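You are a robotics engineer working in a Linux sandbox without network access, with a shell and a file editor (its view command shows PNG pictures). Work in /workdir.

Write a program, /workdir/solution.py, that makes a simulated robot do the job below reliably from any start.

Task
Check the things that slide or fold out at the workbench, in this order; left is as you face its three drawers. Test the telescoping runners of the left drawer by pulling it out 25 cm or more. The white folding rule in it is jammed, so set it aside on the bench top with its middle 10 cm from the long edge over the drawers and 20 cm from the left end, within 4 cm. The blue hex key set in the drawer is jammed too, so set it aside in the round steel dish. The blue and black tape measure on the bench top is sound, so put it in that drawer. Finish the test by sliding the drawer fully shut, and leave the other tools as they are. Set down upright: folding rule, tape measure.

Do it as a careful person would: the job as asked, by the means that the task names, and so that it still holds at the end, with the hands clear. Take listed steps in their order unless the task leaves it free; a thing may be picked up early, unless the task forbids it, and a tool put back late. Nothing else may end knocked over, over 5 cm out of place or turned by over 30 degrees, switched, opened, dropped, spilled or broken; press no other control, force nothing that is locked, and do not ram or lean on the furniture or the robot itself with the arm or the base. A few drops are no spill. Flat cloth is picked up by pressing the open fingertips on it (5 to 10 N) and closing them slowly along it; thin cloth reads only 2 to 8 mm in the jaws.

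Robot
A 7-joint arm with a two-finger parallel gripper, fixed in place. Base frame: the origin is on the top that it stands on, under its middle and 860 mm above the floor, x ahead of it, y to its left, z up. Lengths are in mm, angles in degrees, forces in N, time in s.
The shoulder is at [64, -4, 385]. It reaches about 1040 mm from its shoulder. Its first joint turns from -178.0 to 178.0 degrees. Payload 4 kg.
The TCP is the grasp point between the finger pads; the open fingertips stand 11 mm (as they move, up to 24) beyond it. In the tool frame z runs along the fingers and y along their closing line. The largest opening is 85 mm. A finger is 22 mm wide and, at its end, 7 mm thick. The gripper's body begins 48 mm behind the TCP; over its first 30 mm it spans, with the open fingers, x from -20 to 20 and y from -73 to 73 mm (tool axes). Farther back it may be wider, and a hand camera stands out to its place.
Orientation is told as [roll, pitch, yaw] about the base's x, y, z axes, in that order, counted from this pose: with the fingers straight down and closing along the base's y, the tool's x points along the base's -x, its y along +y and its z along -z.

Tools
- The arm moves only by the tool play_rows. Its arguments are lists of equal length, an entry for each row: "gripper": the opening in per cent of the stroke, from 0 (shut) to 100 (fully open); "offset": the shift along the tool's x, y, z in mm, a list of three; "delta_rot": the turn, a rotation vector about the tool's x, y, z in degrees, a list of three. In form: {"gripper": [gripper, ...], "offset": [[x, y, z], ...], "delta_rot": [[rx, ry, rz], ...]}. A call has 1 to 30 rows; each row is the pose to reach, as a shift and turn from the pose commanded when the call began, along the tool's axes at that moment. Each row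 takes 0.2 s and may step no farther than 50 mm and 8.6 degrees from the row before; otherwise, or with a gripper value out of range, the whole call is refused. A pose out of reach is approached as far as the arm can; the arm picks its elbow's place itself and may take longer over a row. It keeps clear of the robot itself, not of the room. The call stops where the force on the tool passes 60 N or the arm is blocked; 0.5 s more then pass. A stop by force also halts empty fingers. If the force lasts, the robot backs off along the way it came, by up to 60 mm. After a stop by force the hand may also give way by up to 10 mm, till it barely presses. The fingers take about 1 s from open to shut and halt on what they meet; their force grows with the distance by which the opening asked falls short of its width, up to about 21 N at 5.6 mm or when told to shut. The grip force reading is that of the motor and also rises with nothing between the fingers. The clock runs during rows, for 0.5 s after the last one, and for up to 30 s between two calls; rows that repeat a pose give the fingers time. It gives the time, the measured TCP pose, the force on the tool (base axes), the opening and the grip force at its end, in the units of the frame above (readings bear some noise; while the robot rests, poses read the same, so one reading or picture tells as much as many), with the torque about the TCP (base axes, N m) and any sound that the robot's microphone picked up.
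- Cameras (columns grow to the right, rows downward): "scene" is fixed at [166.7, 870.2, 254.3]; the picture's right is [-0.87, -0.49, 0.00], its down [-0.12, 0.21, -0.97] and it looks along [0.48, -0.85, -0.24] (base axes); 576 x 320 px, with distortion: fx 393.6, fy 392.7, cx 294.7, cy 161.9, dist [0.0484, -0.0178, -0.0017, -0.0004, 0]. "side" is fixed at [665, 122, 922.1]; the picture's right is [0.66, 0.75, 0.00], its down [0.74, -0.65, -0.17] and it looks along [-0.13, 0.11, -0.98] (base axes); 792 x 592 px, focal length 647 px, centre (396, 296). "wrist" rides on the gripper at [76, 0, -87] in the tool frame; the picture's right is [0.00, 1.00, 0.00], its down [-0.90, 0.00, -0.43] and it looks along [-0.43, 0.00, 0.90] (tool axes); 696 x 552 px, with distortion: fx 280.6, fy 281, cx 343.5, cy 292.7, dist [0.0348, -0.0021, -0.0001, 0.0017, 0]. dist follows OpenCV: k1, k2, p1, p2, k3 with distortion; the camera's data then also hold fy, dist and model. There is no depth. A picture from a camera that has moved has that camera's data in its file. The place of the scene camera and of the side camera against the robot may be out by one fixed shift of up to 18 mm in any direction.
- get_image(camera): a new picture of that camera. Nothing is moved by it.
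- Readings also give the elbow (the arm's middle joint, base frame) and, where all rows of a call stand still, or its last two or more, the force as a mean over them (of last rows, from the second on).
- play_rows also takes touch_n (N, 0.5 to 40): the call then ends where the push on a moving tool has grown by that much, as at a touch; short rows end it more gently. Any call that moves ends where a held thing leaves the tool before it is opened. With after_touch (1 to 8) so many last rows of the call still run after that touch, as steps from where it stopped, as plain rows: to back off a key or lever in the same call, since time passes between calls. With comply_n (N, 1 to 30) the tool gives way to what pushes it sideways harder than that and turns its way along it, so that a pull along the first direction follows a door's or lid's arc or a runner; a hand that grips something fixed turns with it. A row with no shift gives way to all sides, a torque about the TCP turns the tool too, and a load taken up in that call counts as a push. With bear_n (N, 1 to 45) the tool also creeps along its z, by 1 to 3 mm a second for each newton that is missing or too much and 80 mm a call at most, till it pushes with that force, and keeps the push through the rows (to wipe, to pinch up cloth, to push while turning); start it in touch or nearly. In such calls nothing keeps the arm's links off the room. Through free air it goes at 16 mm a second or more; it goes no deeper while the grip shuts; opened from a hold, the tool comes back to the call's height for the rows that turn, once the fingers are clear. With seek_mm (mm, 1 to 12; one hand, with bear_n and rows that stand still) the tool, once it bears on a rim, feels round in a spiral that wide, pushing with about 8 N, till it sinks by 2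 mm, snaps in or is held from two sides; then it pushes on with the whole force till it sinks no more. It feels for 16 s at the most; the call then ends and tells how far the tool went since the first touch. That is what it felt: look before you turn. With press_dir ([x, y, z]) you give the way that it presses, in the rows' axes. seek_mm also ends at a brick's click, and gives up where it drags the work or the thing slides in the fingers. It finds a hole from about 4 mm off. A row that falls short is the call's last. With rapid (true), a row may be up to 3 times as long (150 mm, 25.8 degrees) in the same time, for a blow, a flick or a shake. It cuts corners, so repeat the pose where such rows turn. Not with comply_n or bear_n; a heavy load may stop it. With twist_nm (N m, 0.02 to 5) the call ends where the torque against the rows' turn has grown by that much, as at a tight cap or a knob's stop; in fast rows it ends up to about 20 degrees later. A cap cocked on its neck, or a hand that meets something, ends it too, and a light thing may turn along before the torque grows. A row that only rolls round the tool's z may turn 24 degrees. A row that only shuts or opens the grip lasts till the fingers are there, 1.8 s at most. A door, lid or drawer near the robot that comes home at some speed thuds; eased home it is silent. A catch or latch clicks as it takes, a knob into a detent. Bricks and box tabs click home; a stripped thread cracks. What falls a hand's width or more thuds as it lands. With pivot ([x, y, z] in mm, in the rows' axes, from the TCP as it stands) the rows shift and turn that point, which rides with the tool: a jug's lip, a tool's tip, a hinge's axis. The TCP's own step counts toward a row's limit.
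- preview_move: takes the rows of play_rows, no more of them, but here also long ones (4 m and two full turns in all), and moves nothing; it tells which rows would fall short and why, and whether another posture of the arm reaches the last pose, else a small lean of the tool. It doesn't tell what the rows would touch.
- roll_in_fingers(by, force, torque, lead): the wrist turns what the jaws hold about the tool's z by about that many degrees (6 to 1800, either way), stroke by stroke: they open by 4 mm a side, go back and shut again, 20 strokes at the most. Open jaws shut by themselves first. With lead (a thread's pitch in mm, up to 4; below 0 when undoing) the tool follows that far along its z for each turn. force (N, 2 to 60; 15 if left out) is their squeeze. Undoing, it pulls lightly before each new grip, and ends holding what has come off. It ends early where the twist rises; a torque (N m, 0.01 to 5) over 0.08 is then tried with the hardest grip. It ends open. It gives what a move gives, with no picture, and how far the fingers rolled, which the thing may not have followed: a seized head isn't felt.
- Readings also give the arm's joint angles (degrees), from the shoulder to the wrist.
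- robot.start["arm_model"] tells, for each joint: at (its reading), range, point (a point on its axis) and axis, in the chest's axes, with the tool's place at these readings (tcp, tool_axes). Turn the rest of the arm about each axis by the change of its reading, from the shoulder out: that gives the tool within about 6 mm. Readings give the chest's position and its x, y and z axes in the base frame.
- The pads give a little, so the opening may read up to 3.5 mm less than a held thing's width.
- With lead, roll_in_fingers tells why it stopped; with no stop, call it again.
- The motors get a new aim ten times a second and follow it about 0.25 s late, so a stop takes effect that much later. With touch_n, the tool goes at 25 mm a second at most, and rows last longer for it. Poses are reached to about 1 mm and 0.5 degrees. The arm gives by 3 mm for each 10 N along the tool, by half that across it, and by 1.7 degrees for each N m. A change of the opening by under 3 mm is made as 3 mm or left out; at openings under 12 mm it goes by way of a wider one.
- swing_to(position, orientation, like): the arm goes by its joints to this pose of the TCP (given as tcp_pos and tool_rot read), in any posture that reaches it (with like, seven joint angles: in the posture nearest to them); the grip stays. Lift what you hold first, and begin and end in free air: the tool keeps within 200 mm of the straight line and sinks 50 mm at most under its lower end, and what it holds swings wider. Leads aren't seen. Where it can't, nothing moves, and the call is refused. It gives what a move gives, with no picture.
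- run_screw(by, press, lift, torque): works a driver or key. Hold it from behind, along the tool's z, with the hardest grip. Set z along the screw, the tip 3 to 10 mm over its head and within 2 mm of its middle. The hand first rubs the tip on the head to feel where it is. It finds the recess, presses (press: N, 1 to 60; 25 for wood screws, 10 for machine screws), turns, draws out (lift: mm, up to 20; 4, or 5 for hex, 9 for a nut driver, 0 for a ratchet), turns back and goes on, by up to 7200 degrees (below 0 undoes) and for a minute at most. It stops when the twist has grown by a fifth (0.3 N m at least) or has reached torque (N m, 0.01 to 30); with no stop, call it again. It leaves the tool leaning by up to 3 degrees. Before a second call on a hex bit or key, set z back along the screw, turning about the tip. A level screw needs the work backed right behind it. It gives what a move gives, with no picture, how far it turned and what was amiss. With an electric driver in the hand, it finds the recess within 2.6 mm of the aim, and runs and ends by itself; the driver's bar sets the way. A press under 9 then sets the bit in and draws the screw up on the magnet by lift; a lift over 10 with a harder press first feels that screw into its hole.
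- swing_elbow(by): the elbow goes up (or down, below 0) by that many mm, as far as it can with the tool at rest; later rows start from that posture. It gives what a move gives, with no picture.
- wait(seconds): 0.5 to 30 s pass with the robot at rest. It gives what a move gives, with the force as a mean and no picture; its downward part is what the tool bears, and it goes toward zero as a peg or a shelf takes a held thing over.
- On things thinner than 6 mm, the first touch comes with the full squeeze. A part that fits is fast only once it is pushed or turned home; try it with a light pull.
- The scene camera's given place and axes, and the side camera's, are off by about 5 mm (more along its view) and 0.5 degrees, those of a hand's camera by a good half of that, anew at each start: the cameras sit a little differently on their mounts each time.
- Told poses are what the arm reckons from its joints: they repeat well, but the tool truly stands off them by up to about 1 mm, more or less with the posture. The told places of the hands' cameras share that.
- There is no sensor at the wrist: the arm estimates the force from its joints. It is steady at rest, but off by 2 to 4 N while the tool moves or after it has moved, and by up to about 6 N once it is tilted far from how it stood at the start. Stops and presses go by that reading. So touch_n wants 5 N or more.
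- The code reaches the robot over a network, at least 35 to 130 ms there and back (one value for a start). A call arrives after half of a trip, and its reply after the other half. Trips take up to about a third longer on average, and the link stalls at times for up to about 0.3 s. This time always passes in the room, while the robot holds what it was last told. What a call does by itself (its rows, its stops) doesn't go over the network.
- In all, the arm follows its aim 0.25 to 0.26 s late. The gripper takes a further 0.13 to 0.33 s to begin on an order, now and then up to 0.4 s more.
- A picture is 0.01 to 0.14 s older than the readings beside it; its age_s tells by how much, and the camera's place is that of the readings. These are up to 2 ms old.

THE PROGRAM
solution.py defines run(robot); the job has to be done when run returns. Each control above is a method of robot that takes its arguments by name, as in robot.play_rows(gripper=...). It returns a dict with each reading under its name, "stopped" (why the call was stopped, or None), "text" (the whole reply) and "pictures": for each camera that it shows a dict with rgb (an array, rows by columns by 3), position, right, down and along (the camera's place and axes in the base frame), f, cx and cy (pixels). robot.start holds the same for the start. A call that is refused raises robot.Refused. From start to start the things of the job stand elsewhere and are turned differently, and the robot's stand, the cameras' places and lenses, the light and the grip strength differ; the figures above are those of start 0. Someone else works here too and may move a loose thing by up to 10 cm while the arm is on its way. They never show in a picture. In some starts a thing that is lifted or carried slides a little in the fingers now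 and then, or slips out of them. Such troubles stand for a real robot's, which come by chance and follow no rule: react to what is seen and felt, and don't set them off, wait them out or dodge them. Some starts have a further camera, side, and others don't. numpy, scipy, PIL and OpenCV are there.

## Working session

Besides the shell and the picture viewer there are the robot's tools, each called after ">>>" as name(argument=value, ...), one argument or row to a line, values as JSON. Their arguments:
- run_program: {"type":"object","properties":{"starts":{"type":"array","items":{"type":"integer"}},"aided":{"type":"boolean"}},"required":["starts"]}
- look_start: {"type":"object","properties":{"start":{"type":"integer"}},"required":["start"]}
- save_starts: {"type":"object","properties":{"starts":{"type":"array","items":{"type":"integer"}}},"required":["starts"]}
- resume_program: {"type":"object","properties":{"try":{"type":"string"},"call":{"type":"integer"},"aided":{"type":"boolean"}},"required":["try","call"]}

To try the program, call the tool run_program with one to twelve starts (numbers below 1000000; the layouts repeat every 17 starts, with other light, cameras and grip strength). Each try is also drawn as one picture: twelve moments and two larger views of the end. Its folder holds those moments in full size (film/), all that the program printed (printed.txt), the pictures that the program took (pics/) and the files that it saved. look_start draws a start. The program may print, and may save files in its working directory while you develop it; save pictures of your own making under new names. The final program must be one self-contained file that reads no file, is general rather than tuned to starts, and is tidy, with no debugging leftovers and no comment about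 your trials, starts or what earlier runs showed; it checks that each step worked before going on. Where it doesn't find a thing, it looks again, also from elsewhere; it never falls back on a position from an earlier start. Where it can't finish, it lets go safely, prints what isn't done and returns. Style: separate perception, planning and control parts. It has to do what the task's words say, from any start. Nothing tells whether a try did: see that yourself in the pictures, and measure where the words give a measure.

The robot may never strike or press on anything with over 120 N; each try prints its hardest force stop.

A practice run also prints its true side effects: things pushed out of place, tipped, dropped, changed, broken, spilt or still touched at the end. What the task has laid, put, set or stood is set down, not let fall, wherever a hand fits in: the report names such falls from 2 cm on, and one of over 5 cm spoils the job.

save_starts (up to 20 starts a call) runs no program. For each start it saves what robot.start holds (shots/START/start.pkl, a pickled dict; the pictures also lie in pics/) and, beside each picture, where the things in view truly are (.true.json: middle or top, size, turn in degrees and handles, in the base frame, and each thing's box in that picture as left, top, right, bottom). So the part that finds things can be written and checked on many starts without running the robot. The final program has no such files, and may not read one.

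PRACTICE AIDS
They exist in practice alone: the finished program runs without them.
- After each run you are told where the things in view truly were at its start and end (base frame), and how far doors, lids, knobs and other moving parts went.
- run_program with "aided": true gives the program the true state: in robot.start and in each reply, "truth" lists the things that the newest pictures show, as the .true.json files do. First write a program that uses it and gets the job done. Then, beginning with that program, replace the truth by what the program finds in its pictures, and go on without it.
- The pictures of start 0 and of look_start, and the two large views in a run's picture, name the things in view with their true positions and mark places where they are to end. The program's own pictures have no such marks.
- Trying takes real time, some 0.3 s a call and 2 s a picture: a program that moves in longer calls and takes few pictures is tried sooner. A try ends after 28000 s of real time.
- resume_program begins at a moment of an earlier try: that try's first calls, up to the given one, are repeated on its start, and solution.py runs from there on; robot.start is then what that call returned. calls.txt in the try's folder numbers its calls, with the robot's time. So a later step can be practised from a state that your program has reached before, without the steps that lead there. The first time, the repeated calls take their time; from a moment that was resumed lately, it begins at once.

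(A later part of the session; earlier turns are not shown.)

```bash
cd /workdir && cat dev/build.sh && cat dev/cfg2.py && cat dev/s4.py && wc -l src/*.py && ls
```

```text
#!/bin/bash
# usage: build.sh [extra dev files]
cd /workdir; cat src/[0-9]_*.py "$@" > solution.py; python3 -m py_compile solution.py && wc -l solution.py
_DROPPED=(RULE,)
def _run(robot):
    T={t['name']:t for t in robot.get_image(camera='scene')['truth']}; d=T['left bench drawer']; hx=d['centre'][0]
    job=from_log(robot,[hx+342,141,0],[hx+2,167,-108.5],d['now']); drawer_now(); job.dropped={n for n in (RULE,KEYS,TAPE) if n in _DROPPED}
    for n,step in ((RULE,job.set_rule_aside),(KEYS,job.put_keys_in_dish),(TAPE,job.put_tape_in_drawer)):
        if n in _DROPPED: job.attempt(step,n); tell(job,n)
    drawer_now(); print(job.undone)
  135 src/0_head.py
   86 src/1_view.py
   80 src/2_bench.py
  207 src/3_things.py
  368 src/4_plan.py
  117 src/5_control.py
  358 src/6_job.py
 1351 total
__pycache__
dev
pics
runs
shots
solution.py
src
start0
view
```

```bash
cd /workdir && cat src/6_job.py
```

```text
# ---------------------------------------------------------------------------------------------
# The job
# ---------------------------------------------------------------------------------------------

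SURVEY = [((560, 70, 330), 35), ((700, -10, 300), 35), ((640, 110, 380), 45), ((520, 10, 400), 35)]
REST, ELBOW_UP = (560, 70, 330), [10, 20, 0, 90, 0, 50, 0]
TEST_TRAVEL, HANDLE_TRAVEL, PUSHED_IN = 305, 170, 130
TRIES = 12
DRAG_N = 6


class Job:
    def __init__(self, robot):
        self.arm = Arm(robot)
        self.scene = None
        self.grasp = None
        self.shut_views = None
        self.dropped = set()
        self.undone = {}

    # Getting about and looking

    def travel(self, goal, opening=FULLY_OPEN):
        """Take the hand, and what it holds, to a pose; unwind the arm where its posture is in the way."""
        if self.arm.wound and not self.grasp:
            self.unwind()
        try:
            self.follow(goal, opening)
        except OutOfReach:
            self.unwind()
            self.follow(goal, opening)

    def follow(self, goal, opening):
        """Go over everything that is in the way, and set the opening of an empty hand on the last stretch."""
        *way, goal = self.scene.route(self.arm.pose, goal, self.grasp)
        speed = 110 if self.grasp else 200
        self.arm.move(*way, speed=speed)
        self.arm.move(goal, speed=speed, opening=None if self.grasp or self.arm.aim == opening else opening)

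    def unwind(self):
        """Give the arm its plain posture again, high up at a pose where the wrist is nearly straight."""
        arm = self.arm
        rest = Pose(arm.frame.from_base(REST), hand(0, 45))
        for pose in self.scene.route(arm.pose, rest, self.grasp):
            with suppress(OutOfReach):
                arm.move(pose, speed=110)
        arm.swing(rest, ELBOW_UP)

    def look(self, but=None):
        """A view with the held thing and all known things but one left out."""
        things = self.scene.things
        shown = {but, DISH} if but == KEYS else {but, KEYS} if but == DISH else {but}
        bodies = [thing.box.grown(5).points() for name, thing in things.items() if name not in shown]
        if self.grasp:
            bodies.append(self.arm.pose.world(self.grasp.load() * 1.1))
        return self.arm.look().without(bodies)

    def sight(self, name, near=None):
        """Look for a thing from here, anywhere or only near where it was, and note it if it is seen."""
        surfaces = self.scene.surfaces(name)
        surfaces = [surfaces[near.on].around(near.foot, 120)] if near else surfaces.values()
        thing = find_thing(self.look(name), name, surfaces)
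        if thing:
            self.scene.note(thing)
        return thing

    def inspect(self, thing):
        """Look at a thing from straight above the place where it is thought to be."""
        self.travel(self.scene.viewpoint(thing.foot, 260))
        return self.sight(thing.shape.name, near=thing)

    def locate(self, name, first=BENCH, hint=None):
        """Find a thing: where it was last seen, around the hint, and then from more and more places."""
        known = self.scene.things.get(name)
        thing = known and self.inspect(known)
        if thing and (thing.matches(known) or self.inspect(thing)):
            return self.scene.things[name]
        surfaces = sorted(self.scene.surfaces(name).values(), key=lambda surface: surface.name != first)
        poses = [] if hint is None else [self.scene.viewpoint(hint, 300)]
        for pose in poses + self.scene.lookouts(surfaces):
            self.travel(pose)
            thing = self.sight(name)
            if thing and self.inspect(thing):
                return self.scene.things[name]
        self.scene.things.pop(name, None)
        raise Unfinished(f'the {name} was not found')

    def orient(self, thing):
        """A thing on its side, with the yaw that tells where its top is, if that can be seen."""
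        if thing.shape.name == TAPE:
            self.travel(self.scene.viewpoint(thing.foot, 220))
            return replace(thing, yaw=tape_yaw(self.look(TAPE), thing))
        if thing.shape.name == RULE and thing.on == BENCH and abs(thing.yaw) > 60:
            contrasts = {}
            for side in (-1, 1):
                self.travel(self.scene.side_view(thing.foot, side))
                facing = replace(thing, yaw=wrap(thing.yaw % 180 + 90 * side - 90))
                contrasts[facing] = print_contrast(self.look(RULE), facing)
            return max(contrasts, key=contrasts.get)
        return thing

    def survey(self, on, names):
        """Note the named things and the clutter on a surface, as far as they show from above its middle."""
        surface = self.scene.surfaces(None)[on]
        self.travel(self.scene.viewpoint(surface.middle, 360))
        view = self.arm.look()
        for name in names:
            self.scene.things.pop(name, None)
        for name in (*names, None):
            rest = view.without(thing.box.grown(6).points() for thing in self.scene.things.values())
            if name is None:
                self.scene.clutter[on] = find_clutter(rest, surface)
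            elif thing := find_thing(rest, name, [surface]):
                self.scene.things[name] = thing

    # The bench and the drawer

    def find_bench(self):
        arm, views = self.arm, []
        arm.move(arm.pose.at_height(max(arm.pose.tcp[2], 300)), opening=FULLY_OPEN)
        for tcp, pitch in SURVEY:
            pose = Pose(np.array(tcp, float), hand(0, pitch))
            if views:
                arm.move(pose)
            else:
                arm.swing(pose, ELBOW_UP)
            views.append(arm.look())
            frame = find_bench(views[-2:]) if len(views) > 1 else None
            if frame:
                arm.frame, self.scene = frame, Scene(frame)
                return
        raise Unfinished('the corner of the bench was not found')

    def view_handle(self, x):
        """Look at the drawer fronts around x from two sides; return the handle seen there, or None."""
        self.travel(Pose(np.array([x - 40, 150, 120]), hand(20, 30)))
        views = []
        for tcp, roll, pitch in (((x - 90, 130, -10), 42, 40), ((x - 110, 140, -70), 70, 45)):
            self.arm.move(Pose(np.array(tcp, float), hand(roll, pitch)))
            views.append(self.arm.look())
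        return find_handle(views)

    def find_drawer(self):
        for x in (-340, -280, -420):
            handle = self.view_handle(x)
            if handle is not None:
                self.scene.drawer, self.shut_views = Drawer(handle), x
                return
        raise Unfinished('the handle of the left drawer was not found')

    def slide_drawer(self, by_handle, travel):
        """Grip the drawer by its handle or its front, slide it to that travel and let go."""
        arm, drawer = self.arm, self.scene.drawer
        grip, width = ((drawer.by_handle, drawer.HANDLE_THICKNESS) if by_handle
                       else (drawer.by_front, drawer.FRONT_THICKNESS))
        start, opening = grip(drawer.travel), width + 28
        if by_handle and arm.pose.tcp[2] < 0 and drawer.travel < 20:
            arm.move(start.back(90), opening=opening)
        else:
            self.travel(start.back(90), opening)
        arm.move(start.back(35))
        try:
            if arm.feel(start, force=10, speed=50) < 8 and arm.close_on(width, tolerance=4):
                try:
                    arm.move(grip(max(travel, 10)), speed=75)
                    if travel == 0:
                        arm.feel(grip(-14), force=12, speed=5)
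                finally:
                    drawer.travel = max(arm.pose.tcp[1] - grip(0).tcp[1], 0)
        except (Slipped, Blocked):
            pass
        arm.open(opening)
        arm.move(arm.pose.back(80), speed=100)

    def open_drawer(self):
        self.find_drawer()
        drawer = self.scene.drawer
        for _ in range(5):
            if drawer.travel < PUSHED_IN - 10:
                self.slide_drawer(True, HANDLE_TRAVEL)
            else:
                self.slide_drawer(False, TEST_TRAVEL)
            if drawer.travel > TEST_TRAVEL - 25:
                return
        raise Unfinished(f'the drawer came out only {drawer.travel:.0f} mm')

    def shut_drawer(self):
        drawer = self.scene.drawer
        self.scene.clutter.pop(DRAWER, None)
        self.scene.things = {name: thing for name, thing in self.scene.things.items() if thing.on != DRAWER}
        for slack in (3, 3, 3, 6, 6, 6):
            if drawer.travel > HANDLE_TRAVEL:
                self.slide_drawer(False, PUSHED_IN)
                continue
            self.slide_drawer(True, 0)
            if drawer.travel < 15:
                handle = self.view_handle(self.shut_views)
                if handle is not None:
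                    drawer.travel = max(handle[1] - drawer.shut_handle[1], 0)
                if drawer.travel < slack:
                    return
        raise Unfinished(f'the drawer stands open by {drawer.travel:.0f} mm')

    # Picking up and setting down

    def choose_pick(self, thing, gap):
        """A way to take the thing that leaves the hand that gap; None if the thing was first drawn into the open."""
        options = righting_options(thing) + pick_options(thing)
        pick = plan_pick(self.scene, options, gap)
        if pick is None and not self.drag(thing):
            pick = plan_pick(self.scene, options, TIGHT_GAP)
            if pick is None:
                raise Unfinished(f'there is no room to grip the {thing.shape.name}')
        return pick

    def take(self, pick):
        """Close in on a thing, checking on the way that it is still there; return whether it is held."""
        arm, thing, name = self.arm, pick.thing, pick.thing.shape.name
        opening = pick.grasp.opening
        self.travel(pick.pose.back(140), opening)
        arm.move(pick.pose.back(60), speed=120)
        if pick.rights or thing.matches(self.sight(name, near=thing)):
            if arm.feel(pick.pose, force=8, speed=50) < 4 and arm.close_on(pick.grasp.width - 1, tolerance=7):
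                self.grasp = pick.grasp
                del self.scene.things[name]
                return True
            arm.open(opening)
        arm.move(arm.pose.back(100), speed=100)
        return False

    def drag(self, thing):
        """Draw a thing into the open with the fingertips on its top; return whether there was a way to."""
        arm, plan = self.arm, plan_drag(self.scene, thing)
        if plan:
            press, shift = plan
            self.travel(press.back(120), opening=0)
            arm.move(press.back(15), speed=80)
            arm.land(press.back(-8), speed=14)
            arm.rub(shift, force=DRAG_N)
            arm.move(arm.pose.back(100), speed=80)
        return plan is not None

    def set_down(self, spot):
        """Lower the held thing until it bears on its support, let go and back away."""
        grasp = self.grasp
        goal = grasp.standing(spot.foot, spot.yaw)
        self.arm.move(goal.shifted(MOST_SLIDE * Z), speed=90)
        self.arm.land(goal.shifted(-16 * Z), speed=14)
        self.let_go()
        self.scene.things[grasp.shape.name] = spot

    def let_go(self):
        self.arm.open(self.grasp.opening)
        self.grasp = None
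        self.arm.move(self.arm.pose.back(50), speed=80)

    def carry(self, pick):
        """Bring the held thing to its goal, looking once more there before it is lowered."""
        name, scene, grasp = pick.grasp.shape.name, self.scene, pick.grasp
        self.arm.move(*plan_levelling(scene, pick), speed=40)
        for _ in range(4):
            spot = plan_goal(scene, pick)
            if spot is None:
                raise Unfinished(f'there is no room to set the {name} down')
            goal = grasp.standing(spot.foot, spot.yaw).shifted(MOST_SLIDE * Z)
            self.travel(scene.route(self.arm.pose, goal, grasp)[-2])
            if name != KEYS or scene.things[DISH].matches(self.sight(DISH, near=scene.things[DISH])):
                self.set_down(spot)
                return
            self.locate(DISH)
        raise Unfinished(f'the {name} could not be set down')

    def bring(self, name, first):
        """Take a thing to its goal and see that it stands there; start over if it gets away."""
        hint, gap = None, PLAIN_GAP
        for _ in range(TRIES):
            try:
                if name == KEYS:
                    self.locate(DISH)
                thing = self.locate(name, first, hint)
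                if at_goal(thing) and name not in self.dropped:
                    return
                pick = self.choose_pick(thing if thing.shape.upright else self.orient(thing), gap)
                if pick and self.take(pick):
                    self.carry(pick)
                    self.dropped.discard(name)
                elif pick:
                    gap = min(gap + 2, WIDE_GAP)
            except Slipped:
                self.grasp = None
                self.dropped.add(name)
                self.arm.open(FULLY_OPEN / 2)
                tcp = self.arm.pose.tcp
                first = DRAWER if tcp[1] > 0 else BENCH
                hint = np.append(tcp[:2], self.scene.surfaces(name)[first].z)
            except OutOfReach:
                self.make_safe()
                self.unwind()
        raise Unfinished(f'the {name} did not stay in the fingers or in its place')

    def make_safe(self):
        """Set down whatever is held, on a free part of the bench or else right here, and lift the hand clear."""
        arm = self.arm
        with suppress(Slipped, Blocked, arm.robot.Refused):
            if self.grasp and (spot := plan_refuge(self.scene, self.grasp)):
                self.travel(self.grasp.standing(spot.foot, spot.yaw).shifted(MOST_SLIDE * Z))
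                self.set_down(spot)
        with suppress(Slipped, Blocked):
            if self.grasp and arm.held_width:
                arm.land(arm.pose.shifted(-400 * Z), speed=25)
                self.let_go()
        self.grasp = None
        with suppress(Slipped, Blocked):
            arm.move(arm.pose.at_height(max(arm.pose.tcp[2], 200)), speed=100)

    # The steps

    def test_runners(self):
        self.find_bench()
        self.survey(BENCH, (DISH, TAPE))
        self.open_drawer()
        self.survey(DRAWER, (RULE, KEYS))

    def set_rule_aside(self):
        self.bring(RULE, DRAWER)

    def put_keys_in_dish(self):
        self.bring(KEYS, DRAWER)

    def put_tape_in_drawer(self):
        if TAPE not in self.scene.things or self.scene.things[TAPE].on != DRAWER:
            self.survey(DRAWER, ())
        self.bring(TAPE, BENCH)

    def attempt(self, step, what):
        """Do a step and note whether it worked; where it did not, leave the hand empty and clear."""
        try:
            step()
            self.undone.pop(what, None)
        except (Unfinished, Blocked, self.arm.robot.Refused) as trouble:
            self.undone[what] = trouble
            self.make_safe()
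        return what not in self.undone


def run(robot):
    job = Job(robot)
    if job.attempt(job.test_runners, 'pulling out the left drawer, and all that follows'):
        # The second round finds the things in their places, or mends what has changed meanwhile.
        for _ in range(2):
            job.attempt(job.set_rule_aside, 'setting the folding rule aside')
            job.attempt(job.put_keys_in_dish, 'putting the hex key set in the dish')
            job.attempt(job.put_tape_in_drawer, 'putting the tape measure in the drawer')
        job.attempt(job.shut_drawer, 'shutting the drawer')
    job.make_safe()
    for what, trouble in job.undone.items():
        print(f'Not done: {what} ({trouble}).')
```

```bash
cd /workdir && cat src/0_head.py src/1_view.py src/2_bench.py
```

```text
"""Test the left drawer of the workbench and sort the folding rule, hex key set and tape measure.

The file has four parts: perception, planning, control, and the job that uses them.
Lengths are in mm, angles in degrees.  Once the bench is found, all places are told in its frame:
the origin is the front left corner of the top, x runs along the front edge towards the left end,
y points out the way the drawers open, and z is up.
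"""
from contextlib import suppress
from copy import copy
from dataclasses import dataclass, field, replace
from functools import cache
from itertools import product

import cv2
import numpy as np
from scipy.spatial.transform import Rotation

X, Y, Z = np.eye(3)

RULE, KEYS, TAPE, DISH = 'folding rule', 'hex key set', 'tape measure', 'steel dish'
BENCH, DRAWER = 'bench', 'drawer'
HANDLE_LENGTH = 120


def turn(axis, degrees):
    """Rotation matrix about a unit axis."""
    return Rotation.from_rotvec(np.asarray(axis) * degrees, degrees=True).as_matrix()


def wrap(degrees, period=360):
    """The same direction, as near to zero as its period allows."""
    return (degrees + period / 2) % period - period / 2


@dataclass(eq=False)
class Box:
    """An upright box, turned by yaw about its vertical axis, or the cylinder within it."""
    centre: np.ndarray
    size: np.ndarray
    yaw: float = 0.0
    round: bool = False

    @classmethod
    def between(cls, low, high):
        low, high = np.array(low, float), np.array(high, float)
        return cls((low + high) / 2, high - low)

    def grown(self, margin):
        return replace(self, size=self.size + 2 * margin)

    def points(self, counts=(2, 2, 2)):
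        """A grid of points that spans it."""
        unit = np.array(list(product(*(np.linspace(-0.5, 0.5, n) for n in counts))))
        if self.round:
            unit = np.array([turn(Z, angle) @ [0.5, 0, z] for angle in range(0, 360, 20) for z in (-0.5, 0.5)])
        return (unit * self.size) @ turn(Z, self.yaw).T + self.centre

    def local(self, points):
        return (points - self.centre) @ turn(Z, self.yaw)

    def distance(self, points):
        """Distance of each point from the surface; below zero inside."""
        local = np.abs(self.local(points))
        if self.round:
            local = local * Z + np.linalg.norm(local[..., :2], axis=-1, keepdims=True) * X
        over = local - self.size / 2
        return np.linalg.norm(np.maximum(over, 0), axis=-1) + np.minimum(over.max(axis=-1), 0)

    def hides(self, eye, points):
        """Whether the box stands between the eye and each point."""
        start = self.local(eye)
        way = self.local(points) - start + 1e-9
        near, far = (-self.size / 2 - start) / way, (self.size / 2 - start) / way
        enter, leave = np.minimum(near, far).max(axis=-1), np.maximum(near, far).min(axis=-1)
        return (enter < leave) & (enter < 1) & (leave > 0)


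@dataclass
class Frame:
    """An upright frame, given by its origin and yaw in the robot's base frame."""
    origin: np.ndarray = field(default_factory=lambda: np.zeros(3))
    yaw: float = 0.0

    @property
    def axes(self):
        return turn(Z, self.yaw)

    def from_base(self, point):
        return (np.asarray(point, float) - self.origin) @ self.axes

    def to_base(self, point):
        return self.axes @ point + self.origin


@dataclass(eq=False)
class Pose:
    """The grasp point and, as columns, the tool's axes."""
    tcp: np.ndarray
    tool: np.ndarray

    def world(self, points):
        return points @ self.tool.T + self.tcp

    def shifted(self, shift):
        return Pose(self.tcp + shift, self.tool)

    def back(self, distance):
        return self.shifted(-distance * self.tool[:, 2])

    def at_height(self, z):
        return self.shifted(Z * (z - self.tcp[2]))

    def way_to(self, other):
        """Shift and rotation vector to another pose, along this pose's tool axes."""
        spin = Rotation.from_matrix(self.tool.T @ other.tool).as_rotvec(degrees=True)
        return self.tool.T @ (other.tcp - self.tcp), spin

    def path_to(self, other, count):
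        shift, spin = self.way_to(other)
        return [Pose(self.world(shift * share), self.tool @ turn(spin, share)) for share in np.linspace(0, 1, count)]


def finger_links(opening):
    """The links of one finger as (start, end, radius, half breadth), in the tool's y-z plane."""
    half = opening / 2
    angle = np.arccos((half - 5.7) / 57.5) - np.arctan2(44, 37)
    sin, cos = np.sin(angle), np.cos(angle)
    reach = 37 * sin + 44 * cos - 44
    knuckle = (30.6 + 31.5 * cos + 4.1 * sin, -83.5 + 31.5 * sin - 4.1 * cos)
    heel, joint = (half + 25.5, reach - 40), (half + 7.5, reach - 33.5)
    return [((half + 3.5, reach + 7.5), (half + 3.5, reach - 23), 3.5, 11),
            ((half + 8, reach - 8), (half + 12, reach - 26), 4, 11),
            (joint, heel, 7, 13.5), (heel, knuckle, 7, 13.5), (knuckle, (30.6, -83.5), 7, 13.5),
            (joint, (13.2, -77.5), 6, 19.5)]


# ---------------------------------------------------------------------------------------------
# Perception
# ---------------------------------------------------------------------------------------------

def hand_parts(opening):
    """The corners of the palm and of each finger link, in the tool frame."""
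    parts = [list(product((-37, 37), (-42, 42), (-62, -85)))]
    for (start, end, radius, breadth), side in product(finger_links(opening), (1, -1)):
        pad = (-radius - 1, radius + 1)
        parts.append([(x, side * (y + dy), z + dz) for (y, z), x, dy, dz
                      in product((start, end), (-breadth - 1, breadth + 1), pad, pad)])
    return [np.array(part) for part in parts]


class View:
    """A picture of the wrist camera, with the colour measures that tell tools from wood."""

    def __init__(self, picture, frame, pose, opening):
        self.eye = frame.from_base(picture['position'])
        self.axes = np.array([picture[k] for k in ('right', 'down', 'along')]) @ frame.axes
        self.focal = np.array([picture['f'], picture.get('fy', picture['f'])])
        self.middle = np.array([picture['cx'], picture['cy']])
        self.dist = picture.get('dist', [0] * 5)
        red, green, blue = cv2.split(cv2.GaussianBlur(np.float32(picture['rgb']), (0, 0), 0.8))
        self.warm = (red - blue) / (red + blue + 12)
        self.ruddy = (red - green) / (red + green + 12)
        self.cool = -self.warm
        self.blue = np.maximum(self.cool - 0.08, 0)
        self.tint = blue - red
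        self.light = np.log(np.minimum(red, blue) + 12)
        self.white = 0.15 * self.light - self.warm
        self.clear = np.ones_like(self.warm)
        for corners in hand_parts(opening):
            self._cover(pose.world(corners))
        self.clear = cv2.erode(self.clear, np.ones((7, 7)))

    def _cover(self, corners):
        outline = np.int32(np.clip(self.pixels(corners, distort=False), -4000, 4000))
        cv2.fillConvexPoly(self.clear, cv2.convexHull(outline), 0)

    def without(self, bodies):
        """The same view with the outlines of these bodies (each a set of points) left out."""
        view = copy(self)
        view.clear = self.clear.copy()
        for points in bodies:
            if np.all((points - self.eye) @ self.axes[2] > 0):
                view._cover(points)
        return view

    def pixels(self, points, distort=True):
        seen = (points - self.eye) @ self.axes.T
        flat = seen[..., :2] / np.maximum(seen[..., 2:], 1)
        if distort:
            k1, k2, p1, p2, k3 = self.dist
            x, y = np.moveaxis(np.clip(flat, -2, 2), -1, 0)
            r2 = x * x + y * y
            gain = 1 + r2 * (k1 + r2 * (k2 + r2 * k3))
            flat = np.stack([x * gain + 2 * p1 * x * y + p2 * (r2 + 2 * x * x),
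                             y * gain + 2 * p2 * x * y + p1 * (r2 + 2 * y * y)], axis=-1)
        return flat * self.focal + self.middle

    def sample(self, layer, points, blockers=()):
        """Values of a layer at a 2-D array of points; NaN where the point is not in sight."""
        where = np.float32(self.pixels(points))
        values, clear = (cv2.remap(image, where, None, cv2.INTER_LINEAR) for image in (layer, self.clear))
        hidden = clear < 0.99
        for box in blockers:
            hidden |= box.hides(self.eye, points)
        values[hidden] = np.nan
        return values


def mean_seen(values, axis=None, share=0.3, default=0.0):
    """Mean of the values in sight, or the default where fewer than that share are."""
    seen = np.isfinite(values)
    mean = np.where(seen, values, 0).sum(axis) / np.maximum(seen.sum(axis), 1)
    return np.where(seen.mean(axis) >= share, mean, default)


def median_seen(image):
    """Median of each layer of an image over the points in sight."""
    values = image.reshape(image.shape[0] * image.shape[1], -1)
    values = values[np.isfinite(values[:, 0])]
    return np.median(values, axis=0) if len(values) else np.float32(np.nan)


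def edge_scores(views, origin, along, outward, spans, offsets):
    """How well each line on the bench plane parts warm wood (inside) from the floor in all views."""
    points = origin + spans[:, None, None] * along + offsets[None, :, None] * outward
    steps = []
    for view in views:
        warm = view.sample(view.warm, points)
        for depth in (4, 24):
            mean = cv2.blur(np.nan_to_num(warm), (depth, 1))
            mean[cv2.dilate(np.uint8(np.isnan(warm)), np.ones((1, depth))) > 0] = np.nan
            step = np.full_like(mean, np.nan)
            step[:, depth // 2:-depth // 2] = mean[:, :-depth] - mean[:, depth:]
            steps.append(step)
    agreed = mean_seen(np.clip(np.min(steps, axis=0), -0.1, 0.1), axis=0, share=0.25)
    sharp = sum(mean_seen(np.clip(step, -0.2, 0.2), axis=0, share=0.25) for step in steps[::2])
    return agreed, sharp


def outer_edge(views, origin, yaws, spans, offsets):
    """Yaw and offset of the outermost line that all views agree on, or None."""
    scores = [edge_scores(views, origin, turn(Z, yaw) @ X, turn(Z, yaw) @ Y, spans, offsets) for yaw in yaws]
    agreed, sharp = np.moveaxis(np.array(scores), 1, 0)
    rows, columns = np.nonzero(agreed > max(0.02, 0.6 * agreed.max()))
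    if not len(rows):
        return None
    outer = offsets[columns] > offsets[columns].max() - 20
    best = np.argmax(np.where(outer, sharp[rows, columns], -1))
    return yaws[rows[best]], offsets[columns[best]] - 0.5


def find_bench(views):
    """The frame of the bench, from views taken at different places above it; None if not seen."""
    below = np.mean([view.eye for view in views], axis=0) * [1, 1, 0]
    spans = np.arange(-250, 300, 8.0)
    front = outer_edge(views, below, np.arange(-12, 12.1, 0.5), spans, np.arange(-100, 320.0))
    if front is None:
        return None
    below = below + turn(Z, front[0]) @ Y * front[1]
    front = outer_edge(views, below, front[0] + np.arange(-1, 1.01, 0.1), spans, np.arange(-40, 40.0))
    if front is None:
        return None
    yaw = front[0]
    below = below + turn(Z, yaw) @ Y * front[1]
    end = outer_edge(views, below, [yaw - 90], np.arange(10, 250, 4.0), np.arange(-100, 650.0))
    if end is None:
        return None
    return Frame(below + turn(Z, yaw) @ X * end[1], yaw)


def bar_scores(views, xs, ys, zs):
    """For each place, how much a steel bar along x there stands out from the wood, per view."""
    points = np.stack(np.broadcast_arrays(xs[None, None, :], ys[:, None, None], zs[None, :, None]), axis=-1)
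    points = points.reshape(-1, len(xs), 3)
    scores = []
    for view in views:
        across = np.cross(X, points[:, :1] - view.eye)
        across /= np.linalg.norm(across, axis=-1, keepdims=True)
        left, *bar, right = (view.sample(view.warm, points + across * side) for side in (-9, -2.5, 0, 2.5, 9))
        scores.append(np.minimum(left, right) - np.mean(bar, axis=0))
    return np.nan_to_num(np.clip(scores, -0.3, 0.3)).reshape(len(views), len(ys), len(zs), len(xs))


def find_handle(views):
    """The middle of the bar handle nearest to the left end of the bench; None if not seen."""
    xs, ys, zs = np.arange(-760, -60, 5.0), np.arange(0, 60, 2.0), np.arange(-220, -60, 2.0)
    scores = bar_scores(views, xs, ys, zs)
    span = int(HANDLE_LENGTH / 5)
    score = np.min([cv2.blur(s.reshape(-1, len(xs)), (span, 1)).reshape(s.shape) for s in scores], axis=0)
    if score.max() < 0.03:
        return None
    good = np.argwhere(score > 0.7 * score.max())
    good = good[xs[good[:, 2]] > xs[good[:, 2]].max() - HANDLE_LENGTH]
    j, k, i = good[np.argmax(score[tuple(good.T)])]
    xs, ys, zs = xs[i] + np.arange(-100, 100.0), ys[j] + np.arange(-8, 8, 0.5), zs[k] + np.arange(-8, 8, 0.5)
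    scores = bar_scores(views, xs, ys, zs).sum(axis=0)
    score = cv2.blur(scores.reshape(-1, len(xs)), (HANDLE_LENGTH, 1)).reshape(scores.shape)
    weight = np.maximum(score - 0.9 * score.max(), 0)
    j, k, i = (np.tensordot(weight, np.indices(weight.shape), axes=([0, 1, 2], [1, 2, 3])) / weight.sum())
    return np.array([xs[0] + i, ys[0] + j / 2, zs[0] + k / 2])
```

```bash
cd /workdir && cat src/3_things.py src/5_control.py
```

```text
@dataclass(eq=False)
class Shape:
    """One way that a thing can lie, with the outline by which it is recognised.

    cues are the colour measures in which it stands out from wood, and by about how much.
    rim has four sides of points, each with: x, y, outward normal x, y, upper and lower height.
    """
    name: str
    upright: bool
    cues: dict
    size: np.ndarray
    rim: np.ndarray
    round: bool = False
    weight: float = 1.0


def bar_shape(name, upright, cues, size, rounding=0.0, taper=0.0, end_share=0.6):
    """A long shape; its ends may be rounded in side view and tapered in top view."""
    length, width, height = size
    along = np.linspace(-1, 1, 12) * (length / 2 - 5)
    drop = rounding - np.sqrt(rounding ** 2 - np.maximum(np.abs(along) - length / 2 + rounding, 0) ** 2)
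    flank = width / 2 - taper * (along / along[-1]) ** 4
    across = np.repeat([-1, 1], 6) * end_share * width / 2
    sides = [(along, side * flank, 0, side, height - drop, drop / 2) for side in (1, -1)]
    sides += [(side * length / 2, across, side, 0, height - rounding, rounding) for side in (1, -1)]
    rim = np.array([np.stack(np.broadcast_arrays(*side), axis=-1) for side in sides])
    return Shape(name, upright, cues, np.array(size, float), rim)


def disc_shape(name, upright, cues, size, diameter, lower, weight=1.0):
    """A shape that is known by a disc on its top."""
    angles = np.radians(np.array([[90], [270], [0], [180]]) + np.linspace(-41, 41, 12))
    cos, sin = np.cos(angles), np.sin(angles)
    rim = np.stack(np.broadcast_arrays(diameter / 2 * cos, diameter / 2 * sin, cos, sin, size[2], lower), axis=-1)
    return Shape(name, upright, cues, np.array(size, float), rim, True, weight)


WHITE, GREY, STEEL, BRIGHT = {'white': 0.15, 'cool': 0.05}, {'cool': 0.07}, {'cool': 0.08}, {'cool': 0.15}
SHAPES = {
    RULE: [bar_shape(RULE, True, WHITE, (235, 17, 34)), bar_shape(RULE, False, WHITE, (235, 34, 17))],
    KEYS: [bar_shape(KEYS, True, BRIGHT, (105, 37, 28), rounding=14, end_share=0.86),
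           bar_shape(KEYS, False, BRIGHT, (105, 29, 36), end_share=0.3)],
    TAPE: [bar_shape(TAPE, True, GREY, (70, 37, 66), rounding=30, taper=2.5),
           disc_shape(TAPE, False, {'blue': 0.1}, (68, 68, 31), diameter=53, lower=31, weight=1.2)],
    DISH: [disc_shape(DISH, True, STEEL, (151, 151, 42), diameter=151, lower=10)],
}
BLUE_THINGS = (KEYS, TAPE)


@dataclass(eq=False)
class Surface:
    """A level area that things stand on, with whatever may hide parts of it."""
    name: str
    low: np.ndarray
    high: np.ndarray
    z: float
    blockers: tuple = ()

    @property
    def middle(self):
        return np.append((self.low + self.high) / 2, self.z)

    def holds(self, point):
        return np.all((self.low < point[:2]) & (point[:2] < self.high))

    def around(self, point, radius):
        """The part within that distance of a point, or the nearest part."""
        middle = np.clip(point[:2], self.low, self.high)
        return replace(self, low=np.maximum(self.low, middle - radius), high=np.minimum(self.high, middle + radius))

    def grid(self, step, lift=0.0, margin=0.0):
        xs, ys = (np.arange(a - margin, b + margin + 1e-6, step) for a, b in zip(self.low, self.high))
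        return np.stack(np.broadcast_arrays(xs[:, None], ys[None, :], self.z + lift), axis=-1)


@dataclass(eq=False)
class Thing:
    """A thing at its place.  If it lies on its side and that is known, its top is towards its own -y."""
    shape: Shape
    foot: np.ndarray
    yaw: float
    on: str
    score: float = 1.0

    @property
    def box(self):
        return Box(self.foot + Z * self.shape.size[2] / 2, self.shape.size, self.yaw, self.shape.name == DISH)

    def matches(self, other):
        """Whether another sighting shows it lying in the same place and way."""
        return (other is not None and other.shape is self.shape and np.linalg.norm(other.foot - self.foot) < 10
                and (self.shape.round or abs(wrap(other.yaw - self.yaw, 180)) < 8))


class OutlineMatcher:
    """Fits one shape to a view, which is first redrawn as seen from straight above."""

    def __init__(self, view, shape, surface):
        self.view, self.shape, self.surface = view, shape, surface
        self.eye, self.eye_height = complex(*view.eye[:2]), view.eye[2] - surface.z
        self.level = 0.8 * shape.size[2]
        points = surface.grid(1, self.level, margin=shape.size[0] / 2 + 50)
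        self.corner = complex(*points[0, 0, :2])
        cues = np.dstack([getattr(view, cue) / scale for cue, scale in shape.cues.items()])
        ground = view.sample(cues, surface.grid(8, margin=25), surface.blockers)
        self.sharp = np.clip(view.sample(cues, points, surface.blockers) - median_seen(ground), 0, 2.5)
        self.broad = cv2.dilate(np.nan_to_num(self.sharp), np.ones((5, 5))) + self.sharp * 0

    def _cues(self, image, places, height):
        seen = self.eye + (places - self.eye) * (self.eye_height - self.level) / (self.eye_height - height)
        seen -= self.corner
        values = cv2.remap(image, np.float32(seen.imag), np.float32(seen.real), cv2.INTER_LINEAR,
                           borderValue=(np.nan,) * 4)
        return values.reshape(*places.shape, -1)

    def _scores(self, image, poses, gap, every=1):
        """How clearly the outline shows at each pose (x, y, yaw): 1 at best, 0 for no edge."""
        x, y, nx, ny, upper, lower = self.shape.rim[:, every // 2::every].reshape(-1, 6).T
        spin = np.exp(1j * np.radians(poses[:, 2:]))
        rim, normal = poses[:, :1] + 1j * poses[:, 1:2] + spin * (x + 1j * y), spin * (nx + 1j * ny)
        flank_shows = ((self.eye - rim) * normal.conj()).real > 0
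        inner = self._cues(image, rim - normal * min(gap, 3), upper)
        outer = self._cues(image, rim + normal * gap, np.where(flank_shows, lower, upper))
        edges = np.tanh((inner - outer).min(axis=-1)).reshape(len(poses), 4, -1)
        return mean_seen(edges, axis=2, default=0.2) @ [0.35, 0.35, 0.15, 0.15]

    def _blueness(self, foot, yaw):
        """From 0 for a thing with no blue on it to 1 for one with a clearly blue part."""
        top = Surface('', -self.shape.size[:2] / 2, self.shape.size[:2] / 2, self.level).grid(2)
        blue = np.nan_to_num(self.view.sample(self.view.blue, top @ turn(Z, yaw).T + foot))
        return min(np.percentile(blue, 96) / 0.1, 1)

    def best(self):
        """The place on the surface where the shape fits best."""
        shape, spots = self.shape, self.surface.grid(4)[..., :2].reshape(-1, 2)
        yaw_step, slack = 180 if shape.round else 900 / shape.size[0], 2.5 if shape.name == DISH else 0
        poses = [np.c_[spots, np.full(len(spots), yaw)] for yaw in np.arange(0, 180, yaw_step)]
        scores = np.concatenate([self._scores(self.broad, some, gap=8, every=4) for some in poses])
        poses, fits = np.concatenate(poses), []
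        nudges = np.array(list(product((0, -1, 1, -2, 2), repeat=3))) * [1, 1, yaw_step % 180 / 6]
        for _ in range(8):
            pose = poses[np.argmax(scores)]
            apart = poses - pose
            scores[(np.hypot(*apart.T[:2]) < 25) & (np.abs(wrap(apart[:, 2], 180)) < 50)] = -1
            for step, gap in ((3, 5), (1.5, 3), (0.7, 2.5), (0.35, 2.5)):
                trial = self._scores(self.sharp, pose + nudges * step, gap + slack)
                pose = pose + nudges[np.argmax(trial)] * step
            foot, yaw = np.append(pose[:2], self.surface.z), wrap(pose[2], 180)
            score = trial.max() * shape.weight * (self._blueness(foot, yaw) if shape.name in BLUE_THINGS else 1)
            fits.append(Thing(shape, foot, yaw, self.surface.name, score))
        return max(fits, key=lambda thing: thing.score)


def find_thing(view, name, surfaces):
    """The named thing as it lies on one of the surfaces; None if it is not clearly seen."""
    surfaces = [surface for surface in surfaces if view.eye[2] > surface.z + 90
                and np.isfinite(view.sample(view.cool, surface.grid(10), surface.blockers)).any()]
    fits = [OutlineMatcher(view, shape, surface).best() for surface in surfaces for shape in SHAPES[name]]
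    best = max(fits, key=lambda thing: thing.score, default=None)
    return best if best and best.score > (0.5 if best.on == DISH else 0.6) else None


def tape_yaw(view, tape):
    """The yaw of a tape measure on its side.

    The oblong label or clip on its blue disc gives its axes, and its two square corners show where its foot is.
    """
    angles = np.arange(0, 360, 3)

    def rings(layer, radii, start=0.0):
        rays = np.array([turn(Z, start + angle) @ X for angle in angles])
        return view.sample(layer, tape.foot + Z * 29 + np.array(radii)[:, None, None] * rays)

    tint = np.nan_to_num(rings(view.tint, range(13, 20)))
    blue = np.minimum(tint, tint.max() / 2).mean(axis=0)
    axis = np.angle(blue @ np.exp(2j * np.radians(angles)), deg=True) / 2
    cool, light = (rings(layer, range(38, 43), axis) for layer in (view.cool, view.light))
    grey = np.clip(cool - median_seen(cool), 0, 0.15) * (light < median_seen(light) + 0.7)
    corners = [np.nan_to_num(grey.min(axis=0))[np.abs(angles - corner) < 7].mean() for corner in (45, 135, 225, 315)]
    return wrap(axis + 90 * np.argmax(corners + np.roll(corners, -1)))


def print_contrast(view, rule):
    """How strongly figures show along the face that is taken for the top of a rule lying on its side."""
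    length, width, height = rule.shape.size
    along, up = np.meshgrid(np.arange(-0.4 * length, 0.4 * length, 0.5), np.linspace(0.3, 0.7, 5) * height)
    face = np.stack([along, np.full_like(along, -width / 2), up], axis=-1) @ turn(Z, rule.yaw).T + rule.foot
    white = view.sample(view.white, face)
    ripple = np.abs(cv2.blur(white, (5, 1)) - cv2.blur(white, (25, 1)))
    return mean_seen(ripple)


def find_clutter(view, surface):
    """Low boxes around whatever else of steel or strong colour lies on the surface."""
    step = 3
    points = surface.grid(step, lift=10)
    colours = view.sample(np.dstack([view.cool, view.ruddy]), points, surface.blockers)
    odd = np.uint8((np.nan_to_num(colours - median_seen(colours)) > [0.18, 0.08]).any(axis=-1))
    odd = cv2.morphologyEx(cv2.morphologyEx(odd, cv2.MORPH_OPEN, np.ones((2, 2))), cv2.MORPH_CLOSE, np.ones((5, 5)))
    boxes = []
    for outline in cv2.findContours(odd, cv2.RETR_EXTERNAL, cv2.CHAIN_APPROX_SIMPLE)[0]:
        middle, size, yaw = cv2.minAreaRect(np.float32(outline[..., ::-1]) * step)
        if cv2.contourArea(outline) * step ** 2 > 150:
            boxes.append(Box(points[0, 0] + [*middle, 0], np.array([size[0] + 6, size[1] + 6, 20]), yaw))
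    return boxes


# ---------------------------------------------------------------------------------------------
# Control
# ---------------------------------------------------------------------------------------------

class Unfinished(Exception):
    """A step can't be done."""


class Slipped(Exception):
    """What the fingers held has left them."""


class Blocked(Exception):
    """A move met something that it should not have met."""


class OutOfReach(Blocked):
    """A move fell short because the arm's joints came to their ends."""


class Arm:
    """The robot's controls and readings, in the working frame."""
    AT_REST = np.diag([-1.0, 1, -1])
    ROW_TIME, MOST_ROWS = 0.2, 30

    def __init__(self, robot):
        self.robot, self.reading, self.frame = robot, robot.start, Frame()
        self.aim = FULLY_OPEN
        self.held_width = None

    @property
    def pose(self):
        axes = Rotation.from_euler('xyz', self.reading['tool_rot'], degrees=True).as_matrix() @ self.AT_REST
        return Pose(self.frame.from_base(self.reading['tcp_pos']), self.frame.axes.T @ axes)

    @property
    def opening(self):
        return self.reading['opening']

    @property
    def wound(self):
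        """Whether the upper arm or the forearm has rolled far from the plain posture."""
        joints = self.reading['joint angles']
        return max(abs(joints[2]), abs(joints[4])) > 85

    def _play(self, shifts, spins, **options):
        """Play rows; return why they were stopped, if they were."""
        grip = [100 * self.aim / FULLY_OPEN] * len(shifts)
        self.reading = self.robot.play_rows(gripper=grip, offset=shifts.tolist(), delta_rot=spins.tolist(), **options)
        stop = self.reading['stopped']
        if self.held_width and (self.opening < self.held_width / 3 or 'left the tool' in (stop or '')):
            self.held_width = None
            raise Slipped
        return stop

    def _is_at(self, goal, distance, angle):
        shift, spin = self.pose.way_to(goal)
        return np.linalg.norm(shift) <= distance and np.linalg.norm(spin) <= angle

    def _line(self, goal, speed, **options):
        shift, spin = self.pose.way_to(goal)
        rows = int(max(np.linalg.norm(shift) / (speed * self.ROW_TIME), np.linalg.norm(spin) / 7)) + 1
        shares = np.arange(1, min(rows, self.MOST_ROWS) + 1) / rows
        stop = self._play(np.outer(shares, shift), np.outer(shares, spin), **options)
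        if 'out of reach' in self.reading['text'] and not self._is_at(goal, 5, 3):
            raise OutOfReach('a pose was out of reach')
        return stop if stop or rows <= self.MOST_ROWS else self._line(goal, speed, **options)

    def move(self, *poses, speed=200, opening=None):
        """Go through the poses in straight lines, at that many mm a second."""
        if opening is not None:
            self.aim = opening
        for goal in poses:
            if opening is not None or not self._is_at(goal, 2, 1):
                stop = self._line(goal, speed)
                if stop and not self._is_at(goal, 10, 10):
                    raise Blocked(stop)

    def feel(self, goal, force, speed):
        """Go towards the pose until the push has grown by that force; return the distance that is left."""
        self._line(goal, speed, touch_n=force)
        return np.linalg.norm(self.pose.tcp - goal.tcp)

    def land(self, goal, speed):
        """Sink towards the pose until a light touch stops the tool twice at the same place."""
        left = np.inf
        for _ in range(6):
            before, left = left, self.feel(goal, force=6, speed=speed)
            if left < 3 or before - left < 2.5:
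                return

    def rub(self, shift, force):
        """Shift the tool while it presses down with that force."""
        pose = self.pose
        self._line(pose.shifted(shift), 40, bear_n=force, press_dir=(-pose.tool[2]).tolist())

    def swing(self, goal, like):
        angles = Rotation.from_matrix(self.frame.axes @ goal.tool @ self.AT_REST).as_euler('xyz', degrees=True)
        self.reading = self.robot.swing_to(position=self.frame.to_base(goal.tcp).tolist(),
                                           orientation=angles.tolist(), like=like)

    def open(self, opening):
        self.held_width, self.aim = None, opening
        self._play(np.zeros((1, 3)), np.zeros((1, 3)))

    def close_on(self, width, tolerance):
        """Shut the fingers; return whether they hold something of that width."""
        self.open(0)
        if abs(self.opening - width) < tolerance:
            self.held_width = width
        return self.held_width is not None

    def look(self):
        picture = self.robot.get_image(camera='wrist')['pictures']['wrist']
        return View(picture, self.frame, self.pose, self.opening)
```

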